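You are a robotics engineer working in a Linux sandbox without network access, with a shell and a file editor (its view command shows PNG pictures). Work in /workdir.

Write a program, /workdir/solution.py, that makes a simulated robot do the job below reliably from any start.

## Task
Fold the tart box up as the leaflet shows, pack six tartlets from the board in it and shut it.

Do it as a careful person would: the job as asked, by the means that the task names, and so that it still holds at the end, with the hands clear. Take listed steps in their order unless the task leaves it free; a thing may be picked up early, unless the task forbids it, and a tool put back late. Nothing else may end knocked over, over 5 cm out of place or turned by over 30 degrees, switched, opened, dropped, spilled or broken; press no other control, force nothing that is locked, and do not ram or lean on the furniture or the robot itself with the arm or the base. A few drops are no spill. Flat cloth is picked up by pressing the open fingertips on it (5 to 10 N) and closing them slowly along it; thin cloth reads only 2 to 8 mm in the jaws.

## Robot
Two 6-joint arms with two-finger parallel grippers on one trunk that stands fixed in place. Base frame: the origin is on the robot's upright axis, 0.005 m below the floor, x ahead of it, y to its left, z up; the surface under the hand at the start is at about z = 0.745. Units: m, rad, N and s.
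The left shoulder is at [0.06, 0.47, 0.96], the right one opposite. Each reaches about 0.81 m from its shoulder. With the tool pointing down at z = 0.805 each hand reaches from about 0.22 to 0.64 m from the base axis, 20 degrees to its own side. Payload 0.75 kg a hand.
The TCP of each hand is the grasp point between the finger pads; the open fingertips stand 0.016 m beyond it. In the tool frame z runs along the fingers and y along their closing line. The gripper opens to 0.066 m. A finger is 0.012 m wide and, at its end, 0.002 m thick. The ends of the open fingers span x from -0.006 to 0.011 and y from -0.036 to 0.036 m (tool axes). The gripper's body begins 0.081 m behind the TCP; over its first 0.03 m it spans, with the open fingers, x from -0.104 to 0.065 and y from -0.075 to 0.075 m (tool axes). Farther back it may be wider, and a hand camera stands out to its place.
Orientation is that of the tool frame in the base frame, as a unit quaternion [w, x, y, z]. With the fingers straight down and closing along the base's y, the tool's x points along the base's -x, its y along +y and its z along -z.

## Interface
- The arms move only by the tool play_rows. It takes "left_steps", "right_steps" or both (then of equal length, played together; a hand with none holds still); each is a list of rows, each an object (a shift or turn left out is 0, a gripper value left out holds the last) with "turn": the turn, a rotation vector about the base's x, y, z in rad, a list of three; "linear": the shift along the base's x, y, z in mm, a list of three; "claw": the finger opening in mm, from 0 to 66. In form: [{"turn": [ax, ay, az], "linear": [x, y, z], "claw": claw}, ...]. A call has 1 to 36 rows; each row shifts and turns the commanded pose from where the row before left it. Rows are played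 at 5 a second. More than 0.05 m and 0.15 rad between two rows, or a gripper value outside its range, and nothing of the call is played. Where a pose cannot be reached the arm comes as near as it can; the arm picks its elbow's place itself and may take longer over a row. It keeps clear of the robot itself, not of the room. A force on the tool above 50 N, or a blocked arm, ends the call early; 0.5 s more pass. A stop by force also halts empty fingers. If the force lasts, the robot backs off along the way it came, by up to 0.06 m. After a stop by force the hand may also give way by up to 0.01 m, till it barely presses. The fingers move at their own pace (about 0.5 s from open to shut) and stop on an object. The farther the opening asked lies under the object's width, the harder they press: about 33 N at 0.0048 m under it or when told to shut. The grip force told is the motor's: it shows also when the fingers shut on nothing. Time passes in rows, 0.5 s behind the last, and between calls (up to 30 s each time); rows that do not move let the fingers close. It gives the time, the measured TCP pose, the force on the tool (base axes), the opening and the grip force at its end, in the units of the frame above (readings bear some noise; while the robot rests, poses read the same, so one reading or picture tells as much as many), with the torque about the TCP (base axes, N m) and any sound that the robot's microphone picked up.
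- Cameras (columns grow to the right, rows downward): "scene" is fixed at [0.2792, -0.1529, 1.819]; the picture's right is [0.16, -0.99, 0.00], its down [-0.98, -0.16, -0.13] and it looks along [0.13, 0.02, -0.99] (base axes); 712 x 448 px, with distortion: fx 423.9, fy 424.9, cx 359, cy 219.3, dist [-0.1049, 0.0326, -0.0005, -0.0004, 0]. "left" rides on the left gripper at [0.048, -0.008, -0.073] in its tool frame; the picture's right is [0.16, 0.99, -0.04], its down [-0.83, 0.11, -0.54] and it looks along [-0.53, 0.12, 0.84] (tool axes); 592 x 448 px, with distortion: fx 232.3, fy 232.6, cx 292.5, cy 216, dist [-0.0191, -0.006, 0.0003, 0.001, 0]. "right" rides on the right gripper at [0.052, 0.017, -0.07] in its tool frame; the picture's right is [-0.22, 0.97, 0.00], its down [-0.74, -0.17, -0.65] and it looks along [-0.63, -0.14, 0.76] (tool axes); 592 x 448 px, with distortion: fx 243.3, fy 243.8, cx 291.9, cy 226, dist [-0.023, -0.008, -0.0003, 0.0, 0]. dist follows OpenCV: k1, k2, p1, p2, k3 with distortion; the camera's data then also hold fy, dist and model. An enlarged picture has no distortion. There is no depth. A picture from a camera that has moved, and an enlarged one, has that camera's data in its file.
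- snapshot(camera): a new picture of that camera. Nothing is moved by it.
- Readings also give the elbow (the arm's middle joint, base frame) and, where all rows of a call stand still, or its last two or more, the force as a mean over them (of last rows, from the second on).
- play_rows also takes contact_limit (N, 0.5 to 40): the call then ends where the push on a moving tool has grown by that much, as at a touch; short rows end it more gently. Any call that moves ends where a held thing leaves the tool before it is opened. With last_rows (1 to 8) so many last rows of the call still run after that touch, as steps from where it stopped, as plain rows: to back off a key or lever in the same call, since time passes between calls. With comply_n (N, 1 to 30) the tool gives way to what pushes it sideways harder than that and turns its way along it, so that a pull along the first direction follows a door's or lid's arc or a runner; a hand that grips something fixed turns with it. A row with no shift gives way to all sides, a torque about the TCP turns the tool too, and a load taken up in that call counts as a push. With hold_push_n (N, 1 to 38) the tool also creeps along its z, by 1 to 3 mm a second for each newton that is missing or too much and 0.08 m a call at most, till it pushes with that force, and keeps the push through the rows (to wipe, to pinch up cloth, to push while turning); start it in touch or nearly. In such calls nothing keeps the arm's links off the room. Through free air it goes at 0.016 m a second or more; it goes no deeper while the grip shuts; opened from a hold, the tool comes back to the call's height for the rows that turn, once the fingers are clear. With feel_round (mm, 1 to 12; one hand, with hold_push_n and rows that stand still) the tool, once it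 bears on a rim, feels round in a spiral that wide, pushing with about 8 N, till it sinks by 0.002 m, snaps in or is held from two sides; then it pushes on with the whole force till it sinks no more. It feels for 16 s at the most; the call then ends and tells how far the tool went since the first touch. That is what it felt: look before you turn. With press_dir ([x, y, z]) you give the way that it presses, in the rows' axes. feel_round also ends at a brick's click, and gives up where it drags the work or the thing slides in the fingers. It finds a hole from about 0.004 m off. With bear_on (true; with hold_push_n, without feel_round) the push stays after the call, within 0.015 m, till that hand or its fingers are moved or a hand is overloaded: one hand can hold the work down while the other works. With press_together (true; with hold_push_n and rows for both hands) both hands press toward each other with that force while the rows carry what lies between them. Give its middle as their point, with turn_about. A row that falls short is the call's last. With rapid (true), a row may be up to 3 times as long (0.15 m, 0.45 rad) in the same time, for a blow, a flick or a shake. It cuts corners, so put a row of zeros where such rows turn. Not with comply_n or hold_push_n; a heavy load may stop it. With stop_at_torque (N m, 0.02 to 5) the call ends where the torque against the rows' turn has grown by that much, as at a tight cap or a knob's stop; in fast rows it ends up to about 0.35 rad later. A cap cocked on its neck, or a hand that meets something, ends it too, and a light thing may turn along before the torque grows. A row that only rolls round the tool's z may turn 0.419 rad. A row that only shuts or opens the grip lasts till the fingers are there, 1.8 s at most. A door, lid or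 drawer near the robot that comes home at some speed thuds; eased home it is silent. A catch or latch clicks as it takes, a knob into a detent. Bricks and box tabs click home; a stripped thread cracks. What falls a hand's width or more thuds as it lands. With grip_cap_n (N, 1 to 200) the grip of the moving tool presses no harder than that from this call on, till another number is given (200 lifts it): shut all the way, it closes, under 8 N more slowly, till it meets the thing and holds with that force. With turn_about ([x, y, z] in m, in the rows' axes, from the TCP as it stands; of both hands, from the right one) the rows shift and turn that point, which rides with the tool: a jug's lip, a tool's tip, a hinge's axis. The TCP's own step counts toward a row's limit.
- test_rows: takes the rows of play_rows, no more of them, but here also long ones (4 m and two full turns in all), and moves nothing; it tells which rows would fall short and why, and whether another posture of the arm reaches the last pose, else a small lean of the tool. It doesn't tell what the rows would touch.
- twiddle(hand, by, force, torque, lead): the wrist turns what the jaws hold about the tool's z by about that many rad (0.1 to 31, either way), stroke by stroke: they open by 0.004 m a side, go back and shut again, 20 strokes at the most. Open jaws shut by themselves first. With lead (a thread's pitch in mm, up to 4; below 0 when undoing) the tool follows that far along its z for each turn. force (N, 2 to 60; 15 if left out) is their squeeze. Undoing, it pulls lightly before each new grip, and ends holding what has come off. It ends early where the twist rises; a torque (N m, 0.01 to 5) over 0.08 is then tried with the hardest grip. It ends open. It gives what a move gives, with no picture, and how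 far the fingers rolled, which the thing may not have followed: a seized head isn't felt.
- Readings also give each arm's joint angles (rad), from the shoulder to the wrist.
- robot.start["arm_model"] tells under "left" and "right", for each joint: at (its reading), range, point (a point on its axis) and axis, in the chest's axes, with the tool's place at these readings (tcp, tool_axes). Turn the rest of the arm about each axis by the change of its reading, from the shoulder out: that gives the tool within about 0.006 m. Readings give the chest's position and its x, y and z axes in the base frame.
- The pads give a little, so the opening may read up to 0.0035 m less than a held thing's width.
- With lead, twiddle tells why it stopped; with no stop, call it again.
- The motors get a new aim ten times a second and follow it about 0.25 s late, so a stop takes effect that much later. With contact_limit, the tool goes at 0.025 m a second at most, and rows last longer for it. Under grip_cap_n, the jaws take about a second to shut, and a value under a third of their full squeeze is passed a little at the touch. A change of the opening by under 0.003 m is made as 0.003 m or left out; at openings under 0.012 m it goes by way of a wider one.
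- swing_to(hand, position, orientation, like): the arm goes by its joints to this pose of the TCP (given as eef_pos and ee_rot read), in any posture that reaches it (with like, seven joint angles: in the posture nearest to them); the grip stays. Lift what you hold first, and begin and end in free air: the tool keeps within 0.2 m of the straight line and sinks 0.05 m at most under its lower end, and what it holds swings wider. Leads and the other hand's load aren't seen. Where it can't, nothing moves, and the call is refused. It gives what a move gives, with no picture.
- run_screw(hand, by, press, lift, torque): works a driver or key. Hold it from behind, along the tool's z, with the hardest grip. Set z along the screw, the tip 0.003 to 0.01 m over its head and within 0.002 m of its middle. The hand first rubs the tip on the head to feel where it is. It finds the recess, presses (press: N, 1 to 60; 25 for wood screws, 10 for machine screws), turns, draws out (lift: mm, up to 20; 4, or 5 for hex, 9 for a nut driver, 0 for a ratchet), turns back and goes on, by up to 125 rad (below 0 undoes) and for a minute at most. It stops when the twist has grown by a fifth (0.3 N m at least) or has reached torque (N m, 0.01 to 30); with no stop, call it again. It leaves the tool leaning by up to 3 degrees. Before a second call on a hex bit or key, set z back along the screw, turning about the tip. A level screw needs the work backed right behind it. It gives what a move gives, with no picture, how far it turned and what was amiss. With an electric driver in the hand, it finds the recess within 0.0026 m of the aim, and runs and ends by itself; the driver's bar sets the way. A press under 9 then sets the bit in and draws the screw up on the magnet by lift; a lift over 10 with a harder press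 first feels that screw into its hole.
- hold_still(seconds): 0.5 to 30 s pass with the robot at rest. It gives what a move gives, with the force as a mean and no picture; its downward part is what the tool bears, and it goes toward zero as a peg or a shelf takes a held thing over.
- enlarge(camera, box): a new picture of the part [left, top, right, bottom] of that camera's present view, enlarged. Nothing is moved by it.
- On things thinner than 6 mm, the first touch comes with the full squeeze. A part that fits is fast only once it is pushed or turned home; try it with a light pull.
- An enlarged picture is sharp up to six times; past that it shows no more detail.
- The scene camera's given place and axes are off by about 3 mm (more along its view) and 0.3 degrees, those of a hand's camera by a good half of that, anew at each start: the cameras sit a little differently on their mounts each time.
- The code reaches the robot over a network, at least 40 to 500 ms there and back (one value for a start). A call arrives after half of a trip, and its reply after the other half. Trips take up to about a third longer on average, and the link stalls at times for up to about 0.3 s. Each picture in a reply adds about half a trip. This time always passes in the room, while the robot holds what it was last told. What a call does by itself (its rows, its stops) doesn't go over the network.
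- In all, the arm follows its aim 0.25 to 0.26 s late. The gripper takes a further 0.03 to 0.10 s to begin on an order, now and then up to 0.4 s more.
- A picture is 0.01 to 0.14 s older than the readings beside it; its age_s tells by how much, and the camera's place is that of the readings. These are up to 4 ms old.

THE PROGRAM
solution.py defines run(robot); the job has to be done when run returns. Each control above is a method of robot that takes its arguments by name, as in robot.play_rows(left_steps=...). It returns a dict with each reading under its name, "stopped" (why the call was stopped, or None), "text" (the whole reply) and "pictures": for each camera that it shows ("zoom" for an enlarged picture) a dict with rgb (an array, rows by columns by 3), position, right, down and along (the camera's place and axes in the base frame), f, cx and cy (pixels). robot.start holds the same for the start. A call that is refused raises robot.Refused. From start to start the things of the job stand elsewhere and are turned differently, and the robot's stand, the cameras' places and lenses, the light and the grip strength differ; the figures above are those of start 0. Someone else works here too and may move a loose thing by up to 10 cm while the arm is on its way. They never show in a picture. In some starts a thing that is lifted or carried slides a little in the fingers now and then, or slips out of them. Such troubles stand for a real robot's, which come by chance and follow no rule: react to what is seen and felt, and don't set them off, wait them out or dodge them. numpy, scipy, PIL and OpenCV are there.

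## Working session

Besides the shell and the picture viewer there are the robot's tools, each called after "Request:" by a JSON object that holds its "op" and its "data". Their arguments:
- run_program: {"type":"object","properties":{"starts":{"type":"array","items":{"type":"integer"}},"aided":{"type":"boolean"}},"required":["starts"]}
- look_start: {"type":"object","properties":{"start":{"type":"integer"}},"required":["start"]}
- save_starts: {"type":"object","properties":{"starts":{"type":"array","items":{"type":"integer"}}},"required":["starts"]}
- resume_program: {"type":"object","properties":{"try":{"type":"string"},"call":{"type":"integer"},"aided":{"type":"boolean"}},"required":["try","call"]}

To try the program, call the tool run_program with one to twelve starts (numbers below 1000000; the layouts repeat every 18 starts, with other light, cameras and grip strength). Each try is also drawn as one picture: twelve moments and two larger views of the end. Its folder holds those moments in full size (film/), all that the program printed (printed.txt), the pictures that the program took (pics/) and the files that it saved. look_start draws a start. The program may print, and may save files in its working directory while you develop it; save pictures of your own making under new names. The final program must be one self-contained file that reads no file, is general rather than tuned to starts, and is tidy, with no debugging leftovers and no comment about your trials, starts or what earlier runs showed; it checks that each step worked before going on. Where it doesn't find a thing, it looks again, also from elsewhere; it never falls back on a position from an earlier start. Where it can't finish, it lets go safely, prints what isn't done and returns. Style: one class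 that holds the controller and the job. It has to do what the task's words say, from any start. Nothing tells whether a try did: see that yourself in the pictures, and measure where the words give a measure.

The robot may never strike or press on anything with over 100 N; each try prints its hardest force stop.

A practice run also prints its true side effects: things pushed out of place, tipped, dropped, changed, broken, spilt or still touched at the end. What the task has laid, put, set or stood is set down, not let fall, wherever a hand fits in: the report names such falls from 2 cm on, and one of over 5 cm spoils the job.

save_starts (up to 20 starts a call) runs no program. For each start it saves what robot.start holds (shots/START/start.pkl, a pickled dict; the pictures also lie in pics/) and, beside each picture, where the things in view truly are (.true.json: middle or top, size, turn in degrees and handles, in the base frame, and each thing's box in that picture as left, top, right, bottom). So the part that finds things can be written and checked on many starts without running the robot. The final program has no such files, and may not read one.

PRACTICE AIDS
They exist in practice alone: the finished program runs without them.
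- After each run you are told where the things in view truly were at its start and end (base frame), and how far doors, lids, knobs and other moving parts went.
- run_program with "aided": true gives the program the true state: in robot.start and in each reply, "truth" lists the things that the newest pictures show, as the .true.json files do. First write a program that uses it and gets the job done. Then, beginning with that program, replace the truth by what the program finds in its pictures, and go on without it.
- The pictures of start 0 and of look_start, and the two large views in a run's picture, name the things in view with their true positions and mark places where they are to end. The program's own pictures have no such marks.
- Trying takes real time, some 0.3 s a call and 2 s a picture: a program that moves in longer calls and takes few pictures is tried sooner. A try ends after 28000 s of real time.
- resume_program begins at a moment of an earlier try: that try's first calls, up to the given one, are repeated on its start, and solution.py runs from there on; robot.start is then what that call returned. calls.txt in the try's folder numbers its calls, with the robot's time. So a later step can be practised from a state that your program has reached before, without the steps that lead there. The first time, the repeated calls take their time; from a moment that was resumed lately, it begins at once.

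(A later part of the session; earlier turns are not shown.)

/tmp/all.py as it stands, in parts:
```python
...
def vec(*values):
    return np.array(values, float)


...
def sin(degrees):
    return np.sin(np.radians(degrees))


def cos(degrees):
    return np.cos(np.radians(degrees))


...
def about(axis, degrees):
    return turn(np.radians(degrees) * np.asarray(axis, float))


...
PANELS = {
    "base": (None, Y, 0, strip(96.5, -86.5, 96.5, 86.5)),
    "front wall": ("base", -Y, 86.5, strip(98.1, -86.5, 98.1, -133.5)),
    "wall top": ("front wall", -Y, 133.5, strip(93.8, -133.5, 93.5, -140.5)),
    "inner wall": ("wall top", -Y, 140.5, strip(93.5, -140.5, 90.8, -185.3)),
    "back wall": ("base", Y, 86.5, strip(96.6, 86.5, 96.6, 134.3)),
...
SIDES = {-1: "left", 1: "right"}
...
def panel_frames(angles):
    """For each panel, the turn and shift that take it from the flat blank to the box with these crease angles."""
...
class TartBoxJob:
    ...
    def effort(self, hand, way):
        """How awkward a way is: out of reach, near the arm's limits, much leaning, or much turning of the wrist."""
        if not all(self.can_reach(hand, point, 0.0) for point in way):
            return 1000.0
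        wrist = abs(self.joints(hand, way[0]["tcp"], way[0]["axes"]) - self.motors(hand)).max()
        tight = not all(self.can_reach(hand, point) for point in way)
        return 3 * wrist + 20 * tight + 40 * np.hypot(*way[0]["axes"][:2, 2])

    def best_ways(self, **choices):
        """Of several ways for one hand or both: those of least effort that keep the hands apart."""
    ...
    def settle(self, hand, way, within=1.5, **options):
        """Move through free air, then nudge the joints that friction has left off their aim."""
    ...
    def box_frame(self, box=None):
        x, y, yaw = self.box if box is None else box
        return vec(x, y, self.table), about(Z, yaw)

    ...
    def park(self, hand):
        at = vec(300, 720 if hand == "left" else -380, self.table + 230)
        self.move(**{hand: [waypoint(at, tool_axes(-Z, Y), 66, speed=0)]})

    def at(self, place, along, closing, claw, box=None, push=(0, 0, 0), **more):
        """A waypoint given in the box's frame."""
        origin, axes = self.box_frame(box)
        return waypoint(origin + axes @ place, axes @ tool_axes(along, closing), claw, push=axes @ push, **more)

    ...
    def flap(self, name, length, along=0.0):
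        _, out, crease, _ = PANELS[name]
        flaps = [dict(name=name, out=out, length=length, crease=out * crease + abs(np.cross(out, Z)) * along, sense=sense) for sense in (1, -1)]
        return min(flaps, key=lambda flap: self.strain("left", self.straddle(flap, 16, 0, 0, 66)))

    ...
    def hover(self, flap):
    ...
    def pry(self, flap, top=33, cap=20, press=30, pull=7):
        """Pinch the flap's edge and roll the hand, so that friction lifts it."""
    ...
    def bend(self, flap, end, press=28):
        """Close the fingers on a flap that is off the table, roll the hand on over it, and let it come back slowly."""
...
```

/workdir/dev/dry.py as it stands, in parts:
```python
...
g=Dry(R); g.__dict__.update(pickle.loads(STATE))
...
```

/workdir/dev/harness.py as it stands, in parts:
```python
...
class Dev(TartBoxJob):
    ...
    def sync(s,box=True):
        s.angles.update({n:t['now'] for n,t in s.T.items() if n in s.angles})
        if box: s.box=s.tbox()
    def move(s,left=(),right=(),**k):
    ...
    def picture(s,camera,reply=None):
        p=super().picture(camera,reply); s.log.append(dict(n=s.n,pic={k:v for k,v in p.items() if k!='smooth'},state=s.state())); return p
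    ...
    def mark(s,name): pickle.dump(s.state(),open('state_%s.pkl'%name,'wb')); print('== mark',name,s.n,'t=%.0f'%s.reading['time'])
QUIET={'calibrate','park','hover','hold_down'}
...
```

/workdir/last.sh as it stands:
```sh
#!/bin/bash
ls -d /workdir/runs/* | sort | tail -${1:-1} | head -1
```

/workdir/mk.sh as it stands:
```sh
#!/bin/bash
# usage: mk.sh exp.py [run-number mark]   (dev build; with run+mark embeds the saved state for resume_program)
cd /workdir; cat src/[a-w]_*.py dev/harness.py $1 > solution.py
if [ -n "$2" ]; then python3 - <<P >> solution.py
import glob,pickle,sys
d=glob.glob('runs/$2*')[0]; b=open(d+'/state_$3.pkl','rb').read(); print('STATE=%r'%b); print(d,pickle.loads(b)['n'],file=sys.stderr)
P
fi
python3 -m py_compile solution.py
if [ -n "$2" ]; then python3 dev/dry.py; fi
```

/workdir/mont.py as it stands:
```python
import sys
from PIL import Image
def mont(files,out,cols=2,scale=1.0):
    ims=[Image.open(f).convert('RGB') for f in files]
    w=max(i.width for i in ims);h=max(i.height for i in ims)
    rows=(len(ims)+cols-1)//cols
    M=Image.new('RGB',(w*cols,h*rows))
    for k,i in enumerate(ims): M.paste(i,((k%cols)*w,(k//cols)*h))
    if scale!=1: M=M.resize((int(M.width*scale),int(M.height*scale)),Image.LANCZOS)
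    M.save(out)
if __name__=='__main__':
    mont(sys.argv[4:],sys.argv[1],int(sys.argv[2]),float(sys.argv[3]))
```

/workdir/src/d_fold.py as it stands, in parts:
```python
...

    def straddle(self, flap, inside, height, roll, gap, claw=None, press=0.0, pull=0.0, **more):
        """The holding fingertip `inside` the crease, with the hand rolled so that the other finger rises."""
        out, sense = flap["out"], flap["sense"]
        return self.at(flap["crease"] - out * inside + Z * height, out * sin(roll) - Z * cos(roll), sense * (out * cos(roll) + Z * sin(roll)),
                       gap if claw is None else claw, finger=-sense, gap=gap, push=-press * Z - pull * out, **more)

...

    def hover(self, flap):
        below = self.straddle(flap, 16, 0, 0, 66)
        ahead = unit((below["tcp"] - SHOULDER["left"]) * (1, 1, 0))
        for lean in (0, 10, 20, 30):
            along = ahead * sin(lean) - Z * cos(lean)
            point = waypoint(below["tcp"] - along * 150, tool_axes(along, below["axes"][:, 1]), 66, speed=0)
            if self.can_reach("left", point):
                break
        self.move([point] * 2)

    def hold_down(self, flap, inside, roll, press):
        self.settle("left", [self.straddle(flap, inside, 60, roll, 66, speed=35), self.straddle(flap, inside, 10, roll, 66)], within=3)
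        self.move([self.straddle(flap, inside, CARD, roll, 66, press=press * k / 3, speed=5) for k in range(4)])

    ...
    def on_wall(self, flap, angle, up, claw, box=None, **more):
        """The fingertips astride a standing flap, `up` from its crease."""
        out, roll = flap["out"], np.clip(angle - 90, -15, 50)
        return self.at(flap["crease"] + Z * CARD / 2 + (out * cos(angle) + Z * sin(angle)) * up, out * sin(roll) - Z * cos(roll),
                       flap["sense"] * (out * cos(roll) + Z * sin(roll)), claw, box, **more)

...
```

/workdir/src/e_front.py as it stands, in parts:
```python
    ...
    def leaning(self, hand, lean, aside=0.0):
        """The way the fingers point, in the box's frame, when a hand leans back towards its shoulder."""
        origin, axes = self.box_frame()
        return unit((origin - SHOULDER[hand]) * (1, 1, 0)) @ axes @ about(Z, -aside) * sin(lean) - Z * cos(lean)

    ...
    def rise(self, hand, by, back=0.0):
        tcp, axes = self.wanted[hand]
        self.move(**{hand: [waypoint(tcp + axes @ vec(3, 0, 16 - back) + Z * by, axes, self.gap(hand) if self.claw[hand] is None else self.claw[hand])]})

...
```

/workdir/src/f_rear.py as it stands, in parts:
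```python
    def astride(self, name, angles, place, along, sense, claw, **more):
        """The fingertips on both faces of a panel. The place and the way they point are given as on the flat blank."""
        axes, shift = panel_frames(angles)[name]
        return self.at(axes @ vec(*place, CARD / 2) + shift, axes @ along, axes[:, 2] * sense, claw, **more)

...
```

View /tmp/m.png

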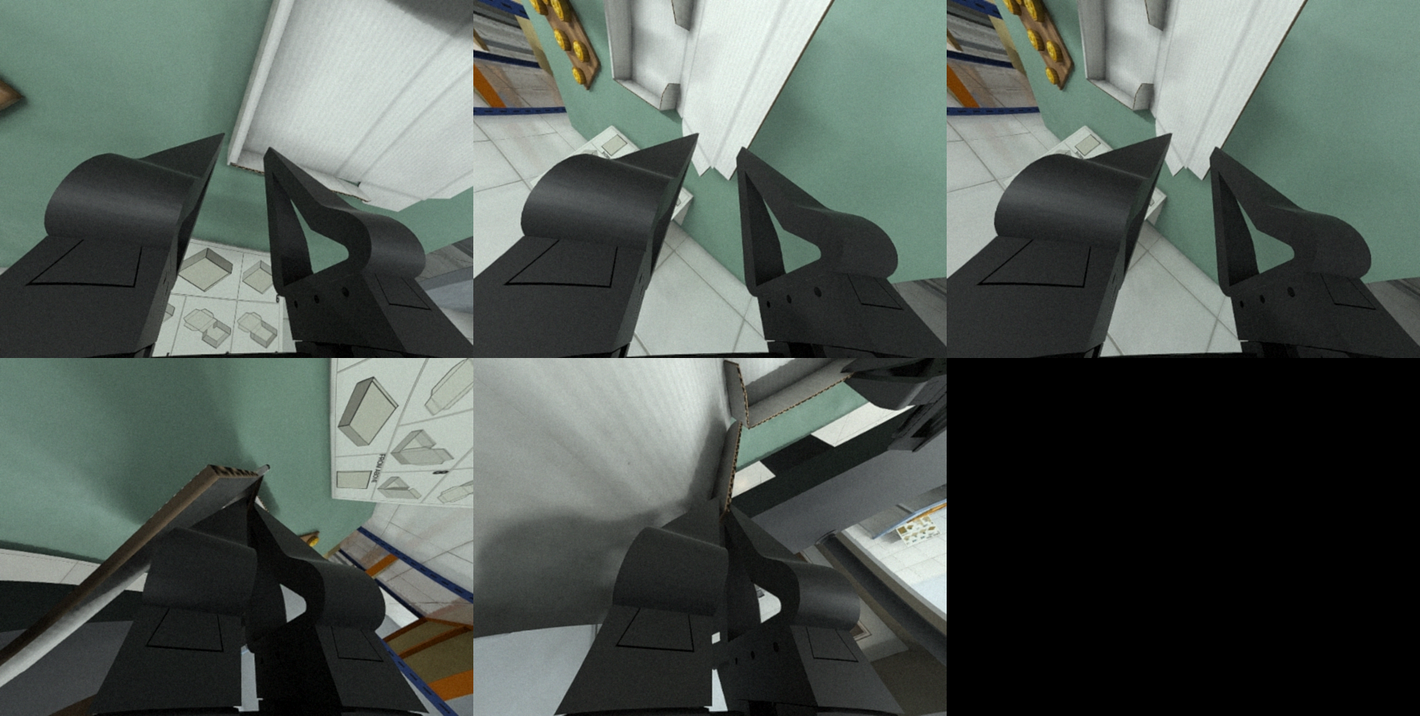

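```bash
cd /workdir
cat > dev/x5.py <<'E'
def exp(g):
    g.sync()
    def P(b,l,off=0,sense=1,u=110):
        ax,sh=panel_frames({'back wall':b,'lid':l})['lid']; lean=np.interp(b+l,(30,90,150),(75,50,10))
        return g.at(ax@vec(30,134.3+u,-off-2)+sh,-Y*sin(lean)-Z*cos(lean),X*sense,0,speed=10)
    def S(s,z,sense): return g.at(vec(20, 86.5 + s, z), -Y * sin(40) - Z * cos(40), Y * sense, 30, finger=sense, speed=12)
    w=g.best_ways(left=[[S(300,150,k),S(250,95,k),S(205,110,k)]+[S(234*cos(a),234*sin(a),k) for a in range(40,91,10)]+[S(-185*sin(a),48+185*cos(a),k) for a in range(10,66,5)] for k in (1,-1)])
    g.move([dict(w[0],speed=0)]+w[1:9]); g.move(w[9:14])
    for p in w[14:]:
        g.move([p]); 
    g.picture('right'); g.picture('scene')
E
./mk.sh dev/x5.py 057 w2
```

```text
exp:979 room 13 []
exp:979 room 6 []
dry okruns/057_start12 219
```

Request:
{"op": "resume_program", "data": {"try": "057_start12", "call": 219, "aided": true}}

```text
start 12: the program ran to its end; ended at 559 s after 12 calls; force stops 0; side effects: tart box left side is still touched; tart box flap is still touched; picture: runs/058_start12/film.png
truly, at the start (base frame, m): tart box middle [0.401, 0.203, 0.748], turned 17.0 degrees; tartlet middle [0.444, -0.282, 0.769], turned -179.0 degrees; tart box inside top [0.4, 0.205, 0.75], turned 17.0 degrees; tartlet middle [0.501, -0.198, 0.769], turned -59.0 degrees; tartlet middle [0.411, -0.204, 0.769], turned -67.0 degrees; tartlet middle [0.58, -0.148, 0.769], turned 57.0 degrees; tartlet middle [0.498, -0.091, 0.769], turned -15.0 degrees; tartlet middle [0.424, -0.144, 0.769], turned 8.0 degrees; tart box left front ear middle [0.319, 0.06, 0.748], turned to -0.0 degrees (shut 90.0, open 0.0); board middle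 [0.479, -0.18, 0.753], turned -45.0 degrees; tart box left side middle [0.286, 0.168, 0.748], turned to 0.0 degrees (shut 90.0, open 0.0); tart box front wall middle [0.433, 0.098, 0.748], turned to -0.0 degrees (shut 90.0, open 0.0); tart box wall top middle [0.441, 0.072, 0.748], turned to -0.0 degrees (shut 90.0, open 0.0); tart box inner wall middle [0.449, 0.047, 0.748], turned to 0.0 degrees (shut 90.0, open 0.0); tart box left back ear middle [0.254, 0.272, 0.748], turned to 0.0 degrees (shut 90.0, open 0.0); tart box right front ear middle [0.549, 0.131, 0.748], turned to -0.0 degrees (shut 90.0, open 0.0)
truly, at the end (base frame, m): tart box middle [0.403, 0.203, 0.748], turned -1.0 degrees; tartlet middle [0.444, -0.282, 0.769], turned -179.0 degrees; tart box inside top [0.403, 0.205, 0.75], turned -1.0 degrees; tartlet middle [0.501, -0.198, 0.769], turned -59.0 degrees; tartlet middle [0.411, -0.204, 0.769], turned -67.0 degrees; tartlet middle [0.58, -0.148, 0.769], turned 57.0 degrees; tartlet middle [0.498, -0.091, 0.769], turned -15.0 degrees; tartlet middle [0.424, -0.144, 0.769], turned 8.0 degrees; tart box lid flap middle [0.402, 0.163, 0.905], turned to 77.6 degrees (shut 90.0, open 0.0); tart box left side middle [0.306, 0.205, 0.772], turned to 88.8 degrees (shut 90.0, open 0.0); tart box left lid wing middle [0.306, 0.222, 0.846], turned to 73.5 degrees (shut 90.0, open 0.0); tart box wall top middle [0.401, 0.119, 0.795], turned to 86.0 degrees (shut 90.0, open 0.0); tart box inner wall middle [0.401, 0.123, 0.772], turned to 93.1 degrees (shut 90.0, open 0.0); tart box front wall middle [0.401, 0.116, 0.772], turned to 89.4 degrees (shut 90.0, open 0.0); tart box lid middle [0.403, 0.235, 0.855], turned to 43.2 degrees (shut 90.0, open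 0.0); tart box right lid wing middle [0.5, 0.218, 0.845], turned to 74.6 degrees (shut 90.0, open 0.0)
truly, parts that move: tart box left front ear turns from 90 (shut) to 0 (open) degrees: -0 at the start, -0 to -0 on the way, -0 at the end; tart box left side turns from 90 (shut) to 0 (open) degrees: 0 at the start, 0 to 89.8 on the way, 88.8 at the end; tart box front wall turns from 90 (shut) to 0 (open) degrees: -0 at the start, -0 to 89.4 on the way, 89.4 at the end; tart box wall top turns from 90 (shut) to 0 (open) degrees: -0 at the start, -0 to 86 on the way, 86 at the end; tart box inner wall turns from 90 (shut) to 0 (open) degrees: 0 at the start, 0 to 93.1 on the way, 93.1 at the end; tart box left back ear turns from 90 (shut) to 0 (open) degrees: 0 at the start, 0 to 89 on the way, 89 at the end; tart box right front ear turns from 90 (shut) to 0 (open) degrees: -0 at the start, -0 to 89.6 on the way, 89.6 at the end; tart box lid flap turns from 90 (shut) to 0 (open) degrees: 1.4 at the start, -15.5 to 77.6 on the way, 77.6 at the end
```

```bash
cd /workdir && cat $(./last.sh)/out.txt; python3 mont.py /tmp/m.png 2 1 $(./last.sh)/pics/*.png
```

```text
221 exp: L(21.6 85.8 236.0)(21.2 61.3 256.3) F(-3 1 -0) g29.8/0 box=(0 -1 0) lbe=89 bw=82 lf=-2 l=10
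222 exp: L(20.3 -6.0 209.3)(20.1 -30.5 229.6) F(-6 4 -1) g29.8/1 bw=91 l=30
223 exp: L(20.8 -19.3 201.4)(20.5 -43.8 221.7) F(-5 3 1) g29.8/0 l=35
224 exp: L(20.9 -29.5 193.7)(20.7 -53.9 214.0) F(-9 9 4) g29.8/1 l=39
225 exp: L(23.2 -34.3 188.3)(23.1 -59.0 208.8) F(-13 17 13) g30.1/1 box=(1 -1 0) bw=88 lf=4 l=42
226 exp: L(26.3 -51.8 174.7)(26.2 -75.8 195.0) F(-5 6 5) g29.4/0 bw=89 lf=38 l=44
227 exp: L(23.5 -66.8 162.8)(23.3 -90.7 183.1) F(-2 2 4) g29.4/0 lf=55 rlw=75 llw=74
228 exp: L(23.7 -75.3 147.5)(23.7 -99.2 167.8) F(-4 4 5) g29.4/0 lf=71 l=43
229 exp: L(24.6 -87.0 139.2)(24.4 -110.1 159.5) F(-3 3 9) g28.8/0 lf=78
== mark end 231 t=559
```

```bash
cd /workdir
cat > dev/x5.py <<'E'
QUIET|={'let_go'}
def exp(g):
    g.sync()
    w=g.best_ways(left=[[g.at(vec(0,86.5+143*cos(b),3+143*sin(b)),-Z,X*k,40,speed=0 if b==50 else 12) for b in range(50,-1,-10)] for k in (1,-1)])
    g.rise('left',60); g.move(w); g.rise('left',70)
    for sg in (1,-1):
        f=g.flap(SIDES[sg]+' lid wing',38.6,229); g.bend(f,176); g.rise('left',20)
    g.mark('flat'); g.sync()
    f=g.flap('lid flap',39); g.hover(f)
    for k in range(3):
        if g.angles['lid flap']>22: break
        g.angles['lid flap']=max(g.angles['lid flap'],0); g.pry(f,cap=14,top=40,press=34,pull=4); g.sync()
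    g.mark('fl1'); g.bend(f,176); g.rise('left',20); g.mark('fl2')
E
./mk.sh dev/x5.py 057 w2
```

```text
TROUBLE the left arm can't follow that way ['<module>:20', 'exp:976', 'bend:711', 'hold_down:666', 'settle:481', 'move:16', 'move:456', 'path:448']runs/057_start12 219
```

Request:
{"op": "resume_program", "data": {"try": "057_start12", "call": 219, "aided": true}}

```text
start 12: the program ran to its end; ended at 544 s after 3 calls; force stops 0; side effects: tart box left side is still touched; picture: runs/059_start12/film.png
truly, at the start (base frame, m): tart box middle [0.401, 0.203, 0.748], turned 17.0 degrees; tartlet middle [0.444, -0.282, 0.769], turned -179.0 degrees; tart box inside top [0.4, 0.205, 0.75], turned 17.0 degrees; tartlet middle [0.501, -0.198, 0.769], turned -59.0 degrees; tartlet middle [0.411, -0.204, 0.769], turned -67.0 degrees; tartlet middle [0.58, -0.148, 0.769], turned 57.0 degrees; tartlet middle [0.498, -0.091, 0.769], turned -15.0 degrees; tartlet middle [0.424, -0.144, 0.769], turned 8.0 degrees; tart box left front ear middle [0.319, 0.06, 0.748], turned to -0.0 degrees (shut 90.0, open 0.0); board middle [0.479, -0.18, 0.753], turned -45.0 degrees; tart box left side middle [0.286, 0.168, 0.748], turned to 0.0 degrees (shut 90.0, open 0.0); tart box front wall middle [0.433, 0.098, 0.748], turned to -0.0 degrees (shut 90.0, open 0.0); tart box wall top middle [0.441, 0.072, 0.748], turned to -0.0 degrees (shut 90.0, open 0.0); tart box inner wall middle [0.449, 0.047, 0.748], turned to 0.0 degrees (shut 90.0, open 0.0); tart box left back ear middle [0.254, 0.272, 0.748], turned to 0.0 degrees (shut 90.0, open 0.0); tart box right front ear middle [0.549, 0.131, 0.748], turned to -0.0 degrees (shut 90.0, open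 0.0)
truly, at the end (base frame, m): tart box middle [0.402, 0.204, 0.748], turned -1.0 degrees; tartlet middle [0.444, -0.282, 0.769], turned -179.0 degrees; tart box inside top [0.402, 0.206, 0.75], turned -1.0 degrees; tartlet middle [0.501, -0.198, 0.769], turned -59.0 degrees; tartlet middle [0.411, -0.204, 0.769], turned -67.0 degrees; tartlet middle [0.58, -0.148, 0.769], turned 57.0 degrees; tartlet middle [0.498, -0.091, 0.769], turned -15.0 degrees; tartlet middle [0.424, -0.144, 0.769], turned 8.0 degrees; tart box left front ear middle [0.333, 0.121, 0.772], turned to 89.6 degrees (shut 90.0, open 0.0); tart box left side middle [0.305, 0.205, 0.772], turned to 88.9 degrees (shut 90.0, open 0.0); tart box lid middle [0.404, 0.418, 0.762], turned to -1.3 degrees (shut 90.0, open 0.0); tart box wall top middle [0.401, 0.12, 0.796], turned to 86.0 degrees (shut 90.0, open 0.0); tart box inner wall middle [0.401, 0.124, 0.773], turned to 93.1 degrees (shut 90.0, open 0.0); tart box front wall middle [0.401, 0.117, 0.772], turned to 89.4 degrees (shut 90.0, open 0.0); tart box lid flap middle [0.405, 0.519, 0.77], turned to -4.1 degrees (shut 90.0, open 0.0); tart box right lid wing middle [0.5, 0.419, 0.78], turned to 76.1 degrees (shut 90.0, open 0.0)
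truly, parts that move: tart box left front ear turns from 90 (shut) to 0 (open) degrees: -0 at the start, -0 to 89.6 on the way, 89.6 at the end; tart box left side turns from 90 (shut) to 0 (open) degrees: 0 at the start, 0 to 88.9 on the way, 88.9 at the end; tart box front wall turns from 90 (shut) to 0 (open) degrees: -0 at the start, -0 to 89.4 on the way, 89.4 at the end; tart box wall top turns from 90 (shut) to 0 (open) degrees: -0 at the start, -0 to 86 on the way, 86 at the end; tart box inner wall turns from 90 (shut) to 0 (open) degrees: 0 at the start, 0 to 93.1 on the way, 93.1 at the end; tart box left back ear turns from 90 (shut) to 0 (open) degrees: 0 at the start, 0 to 83.7 on the way, 83.7 at the end; tart box right front ear turns from 90 (shut) to 0 (open) degrees: -0 at the start, -0 to -0 on the way, -0 at the end; tart box lid flap turns from 90 (shut) to 0 (open) degrees: -4.1 at the start, -4.1 to -4.1 on the way, -4.1 at the end
```

```bash
cd /workdir && cat $(./last.sh)/out.txt
```

```text
220 rise: L(-96.5 282.1 230.2) F(-0 -0 -2) g23.7/0 
221 exp: L(2.6 230.6 6.0) F(0 -1 2) g39.7/0 bw=2
222 rise: L(2.5 231.9 74.5) F(1 -1 -4) g39.7/0 bw=7
TROUBLE the left arm can't follow that way ['run', 'exp', 'bend', 'hold_down', 'settle', 'move', 'move', 'path']
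== mark end 222 t=544
```

```bash
cd /workdir && sed -i 's/self.straddle(flap, inside, 60, roll, 66, speed=35)/self.straddle(flap, inside, 75, roll, 66, speed=0)/' src/d_fold.py && ./mk.sh dev/x5.py 057 w2
```

```text
bend:712 room 150 [('left', 4), ('left', 5), ('left', 6), ('left', 7), ('left', 8), ('left', 16), ('left', 17), ('left', 18), ('left', 19), ('left', 20)]
TROUBLE the left arm can't reach there ['<module>:20', 'exp:976', 'bend:712', 'move:16', 'move:456', 'path:438']runs/057_start12 219
```

```bash
cd /workdir && python3 - <<'E'
s=open('src/d_fold.py').read()
a=s.index('    def straddle'); b=s.index('    def hover')
s=s[:a]+'''    def rolled(self, flap, roll):
        """The way the fingers point and close when the hand is rolled over a crease."""
        out = flap["out"]
        along = (out * sin(roll) - Z * cos(roll)) * cos(flap["skew"]) + np.cross(out, Z) * sin(flap["skew"])
        return along, flap["sense"] * (out * cos(roll) + Z * sin(roll))

    def straddle(self, flap, inside, height, roll, gap, claw=None, press=0.0, pull=0.0, **more):
        """The holding fingertip `inside` the crease, with the hand rolled so that the other finger rises."""
        return self.at(flap["crease"] - flap["out"] * inside + Z * height, *self.rolled(flap, roll), gap if claw is None else claw,
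                       finger=-flap["sense"], gap=gap, push=-press * Z - pull * flap["out"], **more)

    def flap(self, name, length, along=0.0):
        _, out, crease, _ = PANELS[name]
        flaps = [dict(name=name, out=out, length=length, crease=out * crease + abs(np.cross(out, Z)) * along, sense=sense, skew=skew)
                 for sense in (1, -1) for skew in (0, 12, -12, 24, -24)]
        return min(flaps, key=lambda flap: self.effort("left", [self.straddle(flap, 16 + roll * 0.7, 0, roll, 66 - roll) for roll in range(0, 43, 7)]))

'''+s[b:]
s=s.replace('''* up, out * sin(roll) - Z * cos(roll),
                       flap["sense"] * (out * cos(roll) + Z * sin(roll)), claw, box, **more)''','''* up, *self.rolled(flap, roll), claw, box, **more)''')
open('src/d_fold.py','w').write(s)
E
./mk.sh dev/x5.py 057 w2
```

```text
dry okruns/057_start12 219
```

Request:
{"op": "resume_program", "data": {"try": "057_start12", "call": 219, "aided": true}}

```text
start 12: the program ran to its end; ended at 654 s after 37 calls; force stops 0; side effects: tart box left side is still touched; picture: runs/060_start12/film.png
truly, at the start (base frame, m): tart box middle [0.401, 0.203, 0.748], turned 17.0 degrees; tartlet middle [0.444, -0.282, 0.769], turned -179.0 degrees; tart box inside top [0.4, 0.205, 0.75], turned 17.0 degrees; tartlet middle [0.501, -0.198, 0.769], turned -59.0 degrees; tartlet middle [0.411, -0.204, 0.769], turned -67.0 degrees; tartlet middle [0.58, -0.148, 0.769], turned 57.0 degrees; tartlet middle [0.498, -0.091, 0.769], turned -15.0 degrees; tartlet middle [0.424, -0.144, 0.769], turned 8.0 degrees; tart box left front ear middle [0.319, 0.06, 0.748], turned to -0.0 degrees (shut 90.0, open 0.0); board middle [0.479, -0.18, 0.753],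 turned -45.0 degrees; tart box left side middle [0.286, 0.168, 0.748], turned to 0.0 degrees (shut 90.0, open 0.0); tart box front wall middle [0.433, 0.098, 0.748], turned to -0.0 degrees (shut 90.0, open 0.0); tart box wall top middle [0.441, 0.072, 0.748], turned to -0.0 degrees (shut 90.0, open 0.0); tart box inner wall middle [0.449, 0.047, 0.748], turned to 0.0 degrees (shut 90.0, open 0.0); tart box left back ear middle [0.254, 0.272, 0.748], turned to 0.0 degrees (shut 90.0, open 0.0); tart box right front ear middle [0.549, 0.131, 0.748], turned to -0.0 degrees (shut 90.0, open 0.0)
truly, at the end (base frame, m): tart box middle [0.401, 0.204, 0.748], turned 0.0 degrees; tartlet middle [0.444, -0.282, 0.769], turned -179.0 degrees; tart box inside top [0.401, 0.206, 0.75], turned 0.0 degrees; tartlet middle [0.501, -0.198, 0.769], turned -59.0 degrees; tartlet middle [0.411, -0.204, 0.769], turned -67.0 degrees; tartlet middle [0.58, -0.148, 0.769], turned 57.0 degrees; tartlet middle [0.498, -0.091, 0.769], turned -15.0 degrees; tartlet middle [0.424, -0.144, 0.769], turned 8.0 degrees; tart box left front ear middle [0.333, 0.121, 0.772], turned to 89.6 degrees (shut 90.0, open 0.0); tart box left side middle [0.304, 0.205, 0.772], turned to 88.9 degrees (shut 90.0, open 0.0); tart box lid flap middle [0.403, 0.498, 0.77], turned to 97.0 degrees (shut 90.0, open 0.0); tart box wall top middle [0.4, 0.121, 0.795], turned to 86.0 degrees (shut 90.0, open 0.0); tart box inner wall middle [0.401, 0.125, 0.773], turned to 93.1 degrees (shut 90.0, open 0.0); tart box front wall middle [0.4, 0.117, 0.772], turned to 89.4 degrees (shut 90.0, open 0.0); tart box lid middle [0.402, 0.42, 0.75], turned to -0.0 degrees (shut 90.0, open 0.0); tart box left lid wing middle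 [0.313, 0.423, 0.768], turned to 97.1 degrees (shut 90.0, open 0.0)
truly, parts that move: tart box left front ear turns from 90 (shut) to 0 (open) degrees: -0 at the start, -0 to 89.6 on the way, 89.6 at the end; tart box left side turns from 90 (shut) to 0 (open) degrees: 0 at the start, 0 to 88.9 on the way, 88.9 at the end; tart box front wall turns from 90 (shut) to 0 (open) degrees: -0 at the start, -0 to 89.4 on the way, 89.4 at the end; tart box wall top turns from 90 (shut) to 0 (open) degrees: -0 at the start, -0 to 86 on the way, 86 at the end; tart box inner wall turns from 90 (shut) to 0 (open) degrees: 0 at the start, 0 to 93.1 on the way, 93.1 at the end; tart box left back ear turns from 90 (shut) to 0 (open) degrees: 0 at the start, 0 to 83.7 on the way, 83.7 at the end; tart box right front ear turns from 90 (shut) to 0 (open) degrees: -0 at the start, -0 to -0 on the way, -0 at the end; tart box lid flap turns from 90 (shut) to 0 (open) degrees: -4.1 at the start, -4.1 to 172 on the way, 97 at the end
```

```bash
cd /workdir && cat $(./last.sh)/out.txt
```

```text
220 rise: L(-96.6 282.1 229.9) F(0 0 -2) g23.7/0 
221 exp: L(2.1 230.6 5.8) F(0 -1 2) g39.7/0 bw=2
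222 rise: L(2.4 232.2 74.2) F(0 -0 -4) g39.7/0 bw=7
227 bend: L(49.6 230.2 4.8)(63.6 230.3 7.0) F(-4 0 30) g12.2/4 box=(-1 -0 0) bw=0 lf=0 l=0 rlw=172
228 bend: L(49.3 231.4 3.3)(100.4 232.7 22.3) F(-4 2 29) g52.5/0 rlw=97
230 rise: L(101.8 226.8 81.5) F(1 -1 -4) g65.9/0 bw=1
234 bend: L(-53.3 229.2 3.8)(-68.5 229.2 6.4) F(-1 0 22) g13.4/4 bw=0 llw=172
235 bend: L(-52.7 229.1 3.1)(-104.6 229.1 22.6) F(-0 1 18) g53.4/0 llw=97
237 rise: L(-100.1 227.6 82.1) F(-1 -1 -4) g65.9/0 box=(-1 -0 1)
== mark flat 237 t=587
241 pry: L(-0.2 274.8 1.0)(-0.8 337.2 -1.6) F(5 7 36) g60.5/13 box=(0 0 0)
242 pry: L(-0.3 274.5 1.4)(-0.9 331.8 18.8) F(-0 6 33) g57.9/13 lf=30
243 pry: L(-2.1 279.3 2.2)(-1.7 297.8 16.5) F(5 2 15) g21.4/0 lf=21
247 pry: L(-0.5 271.3 1.3)(-1.1 333.8 -1.4) F(3 3 31) g60.5/13 
248 pry: L(-0.4 271.3 1.3)(-1.0 324.1 18.0) F(-2 5 37) g53.4/13 lf=57
249 pry: L(-1.9 278.8 3.4)(-1.7 287.2 9.4) F(4 3 17) g8.3/13 lf=146
== mark fl1 250 t=634
253 bend: L(-2.2 256.4 3.3)(-2.1 270.4 5.4) F(5 1 18) g12.2/2 lf=172
254 bend: L(-1.7 256.0 1.9)(-1.7 307.1 21.7) F(6 1 12) g52.8/0 lf=97
256 rise: L(0.7 307.9 81.2) F(-0 1 -3) g65.9/0 bw=1
== mark fl2 256 t=654
== mark end 256 t=654
```

```bash
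cd /workdir
cat > dev/x5.py <<'E'
def exp(g):
    g.sync(); hold=g.hold
    def S(s,z,sense,lean=40,**k): return g.at(vec(25, 86.5 + s, z), -Y * sin(lean) - Z * cos(lean), Y * sense, 24, finger=sense, speed=12,**k)
    origin, axes = g.box_frame()
    pivot, tilt = origin - axes @ Y * 88, about(axes @ X, 7)
    g.move(right=[hold[-2], dict(hold[-2], tcp=pivot + tilt @ (hold[-2]["tcp"] - pivot), axes=tilt @ hold[-2]["axes"])])
    w=g.best_ways(left=[[S(250,70,k),S(235,4,k),S(200,6,k)]+[S(198*cos(a),198*sin(a),k) for a in range(10,91,10)]+[S(-u*sin(a),50+u*cos(a),k,40-a/3) for a in range(10,91,10) for u in [150-a/2]]+[S(-105,47,k,10),S(-105,47,k,10,push=-8*Z)] for k in (1,-1)])
    g.settle('left',[dict(w[0],speed=0),w[1]],within=2); g.move(w[2:4]); g.move(right=hold[-2:]); g.move(w[4:12]); g.move(w[12:16]); g.move(w[16:17]); g.mark('half')
    g.move(right=[hold[-2],hold[1],hold[1]]); g.rise('right',10,60); g.park('right')
    for p in w[17:]:
        g.move([p]); 
    g.rise('left',10); g.rise('left',30); g.rise('left',100); g.picture('left'); g.mark('shut')
E
./mk.sh dev/x5.py 060 fl2
```

```text
dry okruns/060_start12 256
```

Request:
{"op": "resume_program", "data": {"try": "060_start12", "call": 256, "aided": true}}

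```text
start 12: the program ran to its end; ended at 692 s after 20 calls; force stops 0; side effects: none; picture: runs/061_start12/film.png
truly, at the start (base frame, m): tart box middle [0.401, 0.203, 0.748], turned 17.0 degrees; tartlet middle [0.444, -0.282, 0.769], turned -179.0 degrees; tart box inside top [0.4, 0.205, 0.75], turned 17.0 degrees; tartlet middle [0.501, -0.198, 0.769], turned -59.0 degrees; tartlet middle [0.411, -0.204, 0.769], turned -67.0 degrees; tartlet middle [0.58, -0.148, 0.769], turned 57.0 degrees; tartlet middle [0.498, -0.091, 0.769], turned -15.0 degrees; tartlet middle [0.424, -0.144, 0.769], turned 8.0 degrees; tart box left front ear middle [0.319, 0.06, 0.748], turned to -0.0 degrees (shut 90.0, open 0.0); board middle [0.479, -0.18, 0.753], turned -45.0 degrees; tart box left side middle [0.286, 0.168, 0.748], turned to 0.0 degrees (shut 90.0, open 0.0); tart box front wall middle [0.433, 0.098, 0.748], turned to -0.0 degrees (shut 90.0, open 0.0); tart box wall top middle [0.441, 0.072, 0.748], turned to -0.0 degrees (shut 90.0, open 0.0); tart box inner wall middle [0.449, 0.047, 0.748], turned to 0.0 degrees (shut 90.0, open 0.0); tart box left back ear middle [0.254, 0.272, 0.748], turned to 0.0 degrees (shut 90.0, open 0.0); tart box right front ear middle [0.549, 0.131, 0.748], turned to -0.0 degrees (shut 90.0, open 0.0)
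truly, at the end (base frame, m): tart box middle [0.403, 0.221, 0.748], turned 0.0 degrees; tartlet middle [0.444, -0.282, 0.769], turned -179.0 degrees; tart box inside top [0.403, 0.223, 0.75], turned 0.0 degrees; tartlet middle [0.501, -0.198, 0.769], turned -59.0 degrees; tartlet middle [0.411, -0.204, 0.769], turned -67.0 degrees; tartlet middle [0.58, -0.148, 0.769], turned 57.0 degrees; tartlet middle [0.498, -0.091, 0.769], turned -15.0 degrees; tartlet middle [0.424, -0.144, 0.769], turned 8.0 degrees; tart box lid flap middle [0.403, 0.304, 0.94], turned to 96.0 degrees (shut 90.0, open 0.0); tart box wall top middle [0.403, 0.138, 0.795], turned to 86.0 degrees (shut 90.0, open 0.0); tart box right lid wing middle [0.493, 0.313, 0.864], turned to 96.1 degrees (shut 90.0, open 0.0); tart box lid middle [0.403, 0.332, 0.863], turned to 50.1 degrees (shut 90.0, open 0.0); tart box inner wall middle [0.403, 0.142, 0.772], turned to 93.1 degrees (shut 90.0, open 0.0); tart box front wall middle [0.403, 0.134, 0.772], turned to 89.4 degrees (shut 90.0, open 0.0); tart box right side middle [0.499, 0.221, 0.772], turned to 90.0 degrees (shut 90.0, open 0.0); tart box left lid wing middle [0.313, 0.313, 0.864], turned to 96.9 degrees (shut 90.0, open 0.0)
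truly, parts that move: tart box left front ear turns from 90 (shut) to 0 (open) degrees: -0 at the start, -0 to 89.6 on the way, 89.6 at the end; tart box left side turns from 90 (shut) to 0 (open) degrees: 0 at the start, 0 to 90.1 on the way, 89.4 at the end; tart box front wall turns from 90 (shut) to 0 (open) degrees: -0 at the start, -0 to 89.4 on the way, 89.4 at the end; tart box wall top turns from 90 (shut) to 0 (open) degrees: -0 at the start, -0 to 86 on the way, 86 at the end; tart box inner wall turns from 90 (shut) to 0 (open) degrees: 0 at the start, 0 to 93.1 on the way, 93.1 at the end; tart box left back ear turns from 90 (shut) to 0 (open) degrees: 0 at the start, 0 to 83.7 on the way, 83.7 at the end; tart box right front ear turns from 90 (shut) to 0 (open) degrees: -0 at the start, -0 to -0 on the way, -0 at the end; tart box lid flap turns from 90 (shut) to 0 (open) degrees: -4.1 at the start, -4.1 to 172 on the way, 96 at the end
```

```bash
cd /workdir && cat $(./last.sh)/out.txt
```

```text
257 exp: R(-99.2 -55.7 37.0) F(5 11 -4) g1.9/33 box=(-2 -2 1)tilt6
258 exp: L(23.1 321.3 4.4)(23.0 301.3 21.5) F(-1 -0 2) g24.3/0 bw=0 lf=77 l=-1
259 exp: L(29.7 292.3 38.2)(29.7 272.2 54.8) F(4 7 -3) g24.0/0 box=(-0 -9 0)tilt1 bw=17 lf=85 l=2
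260 exp: R(-96.5 -55.9 33.0) F(-6 -20 23) g1.9/33 box=(1 -7 0) ls=90 bw=19 l=3
261 exp: L(26.0 90.2 197.5)(25.8 69.7 214.5) F(-5 2 1) g24.6/1 box=(1 -6 0) ls=89 bw=80 lf=87 l=11 rlw=96
262 exp: L(26.2 -2.5 155.4)(25.9 -25.5 167.5) F(-5 2 2) g24.0/1 box=(1 -5 0) bw=87 lf=108 l=44
263 exp: L(25.9 -14.6 137.2)(25.7 -38.6 148.1) F(-5 3 6) g24.3/2 bw=80 lf=106 l=61 rlw=95 llw=96
== mark half 263 t=673
264 exp: R(-99.7 -51.1 29.7) F(-2 -7 2) g29.8/0 box=(2 -3 0) bw=81 llw=95
265 rise: R(-95.4 -83.6 93.9) F(4 11 -3) g29.8/0 lf=105
267 exp: L(26.0 -26.2 119.4)(25.7 -50.9 129.1) F(-1 -1 2) g24.6/3 box=(2 -0 0) bw=83 rs=90 lf=103 l=66 rlw=97 llw=97
268 exp: L(24.9 -24.4 91.7)(24.7 -48.9 99.3) F(-5 2 1) g23.7/1 box=(1 16 0) bw=86 lf=97 l=77 rlw=96
269 exp: L(25.4 -24.1 71.0)(25.2 -49.1 77.0) F(-4 4 3) g23.7/0 box=(1 17 0) bw=88 l=82
270 exp: L(27.1 -21.1 52.2)(26.9 -46.3 56.8) F(-4 3 1) g23.7/0 box=(1 18 0) bw=89 l=90
271 exp: L(28.9 -22.0 50.6)(28.7 -47.3 55.3) F(0 -0 3) g23.7/0 box=(2 18 0)
272 exp: L(26.3 -19.6 44.4)(26.2 -44.9 48.8) F(2 -1 5) g23.7/0 box=(1 18 0) l=93
273 rise: L(25.8 -32.1 60.3) F(1 0 -4) g23.7/0 bw=88 lf=96 l=88
274 rise: L(25.5 -32.6 89.7) F(-0 1 -4) g23.7/0 bw=86 l=79
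275 rise: L(24.5 -32.3 189.8) F(1 0 -3) g23.7/0 box=(2 17 0) bw=46 l=50
== mark shut 276 t=692
== mark end 276 t=692
```

```bash
cd /workdir
cat >> src/f_rear.py <<'E'

    def on_flap(self, back, angle, off, claw, sense, skew, lid=0.0):
        along = -Y * cos(skew) + X * sin(skew)
        return self.astride("lid flap", {"back wall": back, "lid": lid, "lid flap": angle}, vec(0, 319) - along[:2] * off, along, sense, claw)

    def by_flap(self, steps):
        """Take the lid by its flap, go through pairs of back wall and flap angles, and let go."""
        steps = [(*steps[0], 55, 46), (*steps[0], 0, 46)] + [(*step, 0, 0) for step in (*[steps[0]] * 3, *steps)]
        steps += [(*steps[-1][:3], claw) for claw in (0, 8, 14, 24, 24)] + [(*steps[-1][:2], 50, 24)]
        way = self.best_ways(left=[[self.on_flap(*step, sense, skew) for step in steps] for sense in (1, -1) for skew in (0, 15, -15)])
        self.settle("left", [dict(way[0], speed=0), way[1]], within=2.5, grip_cap_n=200)
        self.move(way[2:-14])
        self.move(way[-14:])

    def shut_lid(self, hold):
        def behind(back_off, lean, sense, aside):
            return self.at(vec(20, 89.5 + back_off, 30), (-Y * sin(lean) - Z * cos(lean)) * cos(aside) + X * sin(aside), Y * sense * cos(lean) - Z * sense * sin(lean),
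                           66, finger=sense, speed=10)

        def lean_for(above):
            """How far the hand leans for its upper finger to hold the lid this far from shut."""
            return above + np.degrees(np.arcsin(((48.6 - 30) * cos(above) - 3 * sin(above) + 2) / 68))

        def tuck(above, angle, radius, off, lean, sense):
            axes, shift = panel_frames({"back wall": 90, "lid": 90 - above, "lid flap": angle})["lid flap"]
            return self.at(axes @ vec(-30, 297 + radius, -off) + shift, self.leaning("right", lean), Y * sense, 0, speed=4)

        steps = [(190, 52), (0, 52)] + [(0, lean_for(above)) for above in (19, 16, 13, 10, 6, -1)]
        way = self.best_ways(left=[[behind(*step, sense, aside) for step in steps] for sense in (1, -1) for aside in (0, 15)])
        self.settle("left", [dict(way[0], tcp=way[0]["tcp"] + vec(0, 40, 90), speed=0), way[0]], within=3)
        self.move(way[1:2])
        self.move(right=[hold[-2], hold[1], hold[1]])
        self.rise("right", 10, 70)
        self.move(way[2:3])
        self.mark("ajar")  # DEV
        steps = [(19, 50, 33, 30), (19, 60, 33, 5), (19, 75, 29, 1), (19, 90, 26, 1), (19, 106, 23, 1), (16, 106, 22, 1), (13, 105, 21, 1), (10, 102, 19, 1), (10, 90, 15, 30)]
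        push = self.best_ways(right=[[tuck(*step, lean, sense) for step in steps] for lean in (35, 45) for sense in (1, -1)])
        self.settle("right", [dict(push[0], speed=0), push[1]])
        for k in (2, 3, 4):
            self.move(right=push[k:k + 1])
        for k in (5, 6, 7):
            self.move(way[k - 2:k - 1], push[k:k + 1])
        self.move(right=push[8:])
        self.move(way[6:])
E
cat > dev/x5.py <<'E'
QUIET|={'let_go','bend','rise'}
def exp(g):
    g.sync(); b=g.angles['back wall']; g.rise('left',30)
    g.by_flap([*np.linspace((b,0),(1,115),14),*np.linspace((1,115),(1,62),8)]); g.rise('left',20); g.sync()
    for sg in (1,-1):
        f=g.flap(SIDES[sg]+' lid wing',38.6,229); g.bend(f,174); g.rise('left',20)
    g.sync(); g.mark('flat'); a=g.angles['lid flap']=g.angles['lid flap'] if g.angles['lid flap']>30 else 62
    g.by_flap([*np.linspace((1,a),(70,a),12),*np.linspace((70,a),(35,a),8)]); g.mark('up')
    g.shut_lid(g.hold); g.rise('left',5,5); g.picture('right'); QUIET.clear(); g.rise('left',20,20); g.rise('left',60); g.picture('left'); g.mark('shut')
E
./mk.sh dev/x5.py 057 w2
```

```text
dry okruns/057_start12 219
```

```bash
cd /workdir && python3 - <<'E'
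s=open('src/f_rear.py').read()
s=s.replace("66, finger=sense, speed=10)","np.interp(back_off, (80, 150), (66, 24)), finger=sense, speed=10)")
s=s.replace("steps = [(190, 52), (0, 52)] +","steps = [(back_off, 52) for back_off in (250, 150, 130, 110, 90, 70, 0)] +")
s=s.replace("        self.move(way[1:2])\n        self.move(right=[hold[-2], hold[1]","        self.move(way[1:7])\n        way = way[5:]\n        self.move(right=[hold[-2], hold[1]")
open('src/f_rear.py','w').write(s)
E
sed -i 's/(70,a)/(85,a)/g' dev/x5.py; ./mk.sh dev/x5.py 057 w2
```

```text
dry okruns/057_start12 219
```

Request:
{"op": "resume_program", "data": {"try": "057_start12", "call": 219, "aided": true}}

```text
start 12: the program ran to its end; ended at 657 s after 48 calls; force stops 0; side effects: tart box lid is still touched; picture: runs/062_start12/film.png
truly, at the start (base frame, m): tart box middle [0.401, 0.203, 0.748], turned 17.0 degrees; tartlet middle [0.444, -0.282, 0.769], turned -179.0 degrees; tart box inside top [0.4, 0.205, 0.75], turned 17.0 degrees; tartlet middle [0.501, -0.198, 0.769], turned -59.0 degrees; tartlet middle [0.411, -0.204, 0.769], turned -67.0 degrees; tartlet middle [0.58, -0.148, 0.769], turned 57.0 degrees; tartlet middle [0.498, -0.091, 0.769], turned -15.0 degrees; tartlet middle [0.424, -0.144, 0.769], turned 8.0 degrees; tart box left front ear middle [0.319, 0.06, 0.748], turned to -0.0 degrees (shut 90.0, open 0.0); board middle [0.479, -0.18, 0.753], turned -45.0 degrees; tart box left side middle [0.286, 0.168, 0.748], turned to 0.0 degrees (shut 90.0, open 0.0); tart box front wall middle [0.433, 0.098, 0.748], turned to -0.0 degrees (shut 90.0, open 0.0); tart box wall top middle [0.441, 0.072, 0.748], turned to -0.0 degrees (shut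 90.0, open 0.0); tart box inner wall middle [0.449, 0.047, 0.748], turned to 0.0 degrees (shut 90.0, open 0.0); tart box left back ear middle [0.254, 0.272, 0.748], turned to 0.0 degrees (shut 90.0, open 0.0); tart box right front ear middle [0.549, 0.131, 0.748], turned to -0.0 degrees (shut 90.0, open 0.0)
truly, at the end (base frame, m): tart box middle [0.391, 0.078, 0.748], turned -8.0 degrees; tartlet middle [0.444, -0.282, 0.769], turned -179.0 degrees; tart box inside top [0.391, 0.08, 0.75], turned -8.0 degrees; tartlet middle [0.501, -0.198, 0.769], turned -59.0 degrees; tartlet middle [0.411, -0.204, 0.769], turned -67.0 degrees; tartlet middle [0.58, -0.148, 0.769], turned 57.0 degrees; tartlet middle [0.498, -0.091, 0.769], turned -15.0 degrees; tartlet middle [0.424, -0.144, 0.769], turned 8.0 degrees; tart box lid flap middle [0.41, 0.217, 0.96], turned to 57.3 degrees (shut 90.0, open 0.0); tart box lid middle [0.409, 0.209, 0.867], turned to 16.0 degrees (shut 90.0, open 0.0); tart box left side middle [0.295, 0.091, 0.772], turned to 88.9 degrees (shut 90.0, open 0.0); tart box wall top middle [0.379, -0.005, 0.795], turned to 86.0 degrees (shut 90.0, open 0.0); tart box left back ear middle [0.333, 0.172, 0.772], turned to 87.0 degrees (shut 90.0, open 0.0); tart box inner wall middle [0.38, -0.001, 0.772], turned to 93.1 degrees (shut 90.0, open 0.0); tart box back wall middle [0.405, 0.176, 0.768], turned to 59.0 degrees (shut 90.0, open 0.0); tart box front wall middle [0.379, -0.008, 0.772], turned to 89.4 degrees (shut 90.0, open 0.0)
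truly, parts that move: tart box left front ear turns from 90 (shut) to 0 (open) degrees: -0 at the start, -0 to 89.6 on the way, 89.6 at the end; tart box left side turns from 90 (shut) to 0 (open) degrees: 0 at the start, 0 to 88.9 on the way, 88.9 at the end; tart box front wall turns from 90 (shut) to 0 (open) degrees: -0 at the start, -0 to 89.4 on the way, 89.4 at the end; tart box wall top turns from 90 (shut) to 0 (open) degrees: -0 at the start, -0 to 86 on the way, 86 at the end; tart box inner wall turns from 90 (shut) to 0 (open) degrees: 0 at the start, 0 to 93.1 on the way, 93.1 at the end; tart box left back ear turns from 90 (shut) to 0 (open) degrees: 0 at the start, 0 to 87.1 on the way, 87 at the end; tart box right front ear turns from 90 (shut) to 0 (open) degrees: -0 at the start, -0 to -0 on the way, -0 at the end; tart box lid flap turns from 90 (shut) to 0 (open) degrees: -4.1 at the start, -4.1 to 113.7 on the way, 57.3 at the end
```

```bash
cd /workdir && cat $(./last.sh)/out.txt
```

```text
221 by_flap: L(2.0 287.9 122.9) F(-0 0 2) g45.8/0 bw=31
222 by_flap: L(0.3 290.4 117.9) F(-0 -1 2) g45.8/0 
223 by_flap: L(0.7 287.1 118.1) F(3 2 -3) g45.8/0 
224 by_flap: L(-1.0 288.9 25.7) F(-6 2 4) g1.9/33 box=(-1 -0 1) bw=1 lf=114 l=1
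225 by_flap: L(0.3 329.4 71.0) F(1 0 -4) g23.7/0 box=(-1 -0 0) bw=4 lf=56 l=0
== mark flat 241 t=600
242 by_flap: L(-2.1 307.8 21.1) F(1 1 3) g45.8/0 box=(0 0 0) bw=1 rbe=83 rlw=94 llw=94
243 by_flap: L(0.9 309.0 23.7) F(-0 -1 -4) g45.8/0 
244 by_flap: L(-0.6 85.2 225.3) F(-6 7 -2) g1.9/33 bw=77 lf=53 l=11
245 by_flap: L(1.6 261.3 196.8) F(2 0 -3) g24.0/0 box=(0 1 0) bw=25 lf=58 l=1
== mark up 245 t=618
246 shut_lid: L(17.2 338.4 29.6)(17.3 322.6 50.2) F(-1 0 2) g24.0/0 bw=24
247 shut_lid: L(28.8 98.7 35.0)(28.9 56.9 87.8) F(-3 7 4) g65.3/0 box=(4 -5 -3) bw=91 rbe=90 l=32
248 shut_lid: R(-99.5 -49.4 32.3) F(2 4 0) g30.1/0 box=(-8 -99 -7) lbe=86 bw=50 rbe=86 l=13
250 shut_lid: L(22.5 87.4 31.6)(22.6 32.0 70.7) F(0 1 -4) g65.9/0 lbe=87 bw=58 rbe=87 lf=57 l=15
== mark ajar 250 t=634
251 shut_lid: R(-32.0 -98.7 79.6) F(-4 -10 2) g0.0/25 box=(-8 -100 -7)
252 shut_lid: R(-27.5 -97.9 81.6) F(3 5 -4) g0.0/25 
253 shut_lid: R(-29.0 -95.9 84.1) F(3 6 -3) g0.0/25 
254 shut_lid: R(-31.2 -95.7 83.6) F(2 4 -3) g0.0/25 
255 shut_lid: R(-30.5 -86.3 76.4) F(-5 -10 2) g0.0/25 
256 shut_lid: R(-32.9 -78.8 75.1) F(-4 -10 1) g0.0/26 
257 shut_lid: R(-32.3 -71.4 76.3) F(-4 -11 1) g0.0/25 
258 shut_lid: L(23.2 88.9 31.7)(23.0 31.5 68.0) F(1 1 -5) g65.9/0 R(-31.4 -69.6 73.1) F(0 1 3) g0.0/25 box=(-9 -104 -7)
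259 shut_lid: L(22.9 89.2 31.8)(22.8 30.1 65.4) F(-0 1 -3) g65.9/0 R(-31.4 -70.6 64.8) F(1 2 2) g0.0/25 box=(-8 -104 -7) bw=60 l=16
260 shut_lid: L(21.7 88.0 32.5)(21.7 27.5 63.4) F(0 1 -4) g65.9/0 R(-28.6 -73.8 59.0) F(0 2 2) g0.0/25 box=(-9 -110 -7)
261 shut_lid: R(-28.6 -106.7 67.4) F(4 11 -3) g0.0/25 
262 shut_lid: L(21.3 88.1 31.1)(21.5 23.1 50.7) F(-5 3 1) g65.9/0 box=(-11 -124 -8) bw=61
265 rise: L(21.9 65.2 90.9) F(0 -1 -4) g65.9/0 box=(-11 -125 -8)tilt1 bw=60
266 rise: L(22.3 66.5 150.5) F(2 1 -4) g65.9/0 box=(-11 -126 -8) bw=59
== mark shut 267 t=657
== mark end 267 t=657
```

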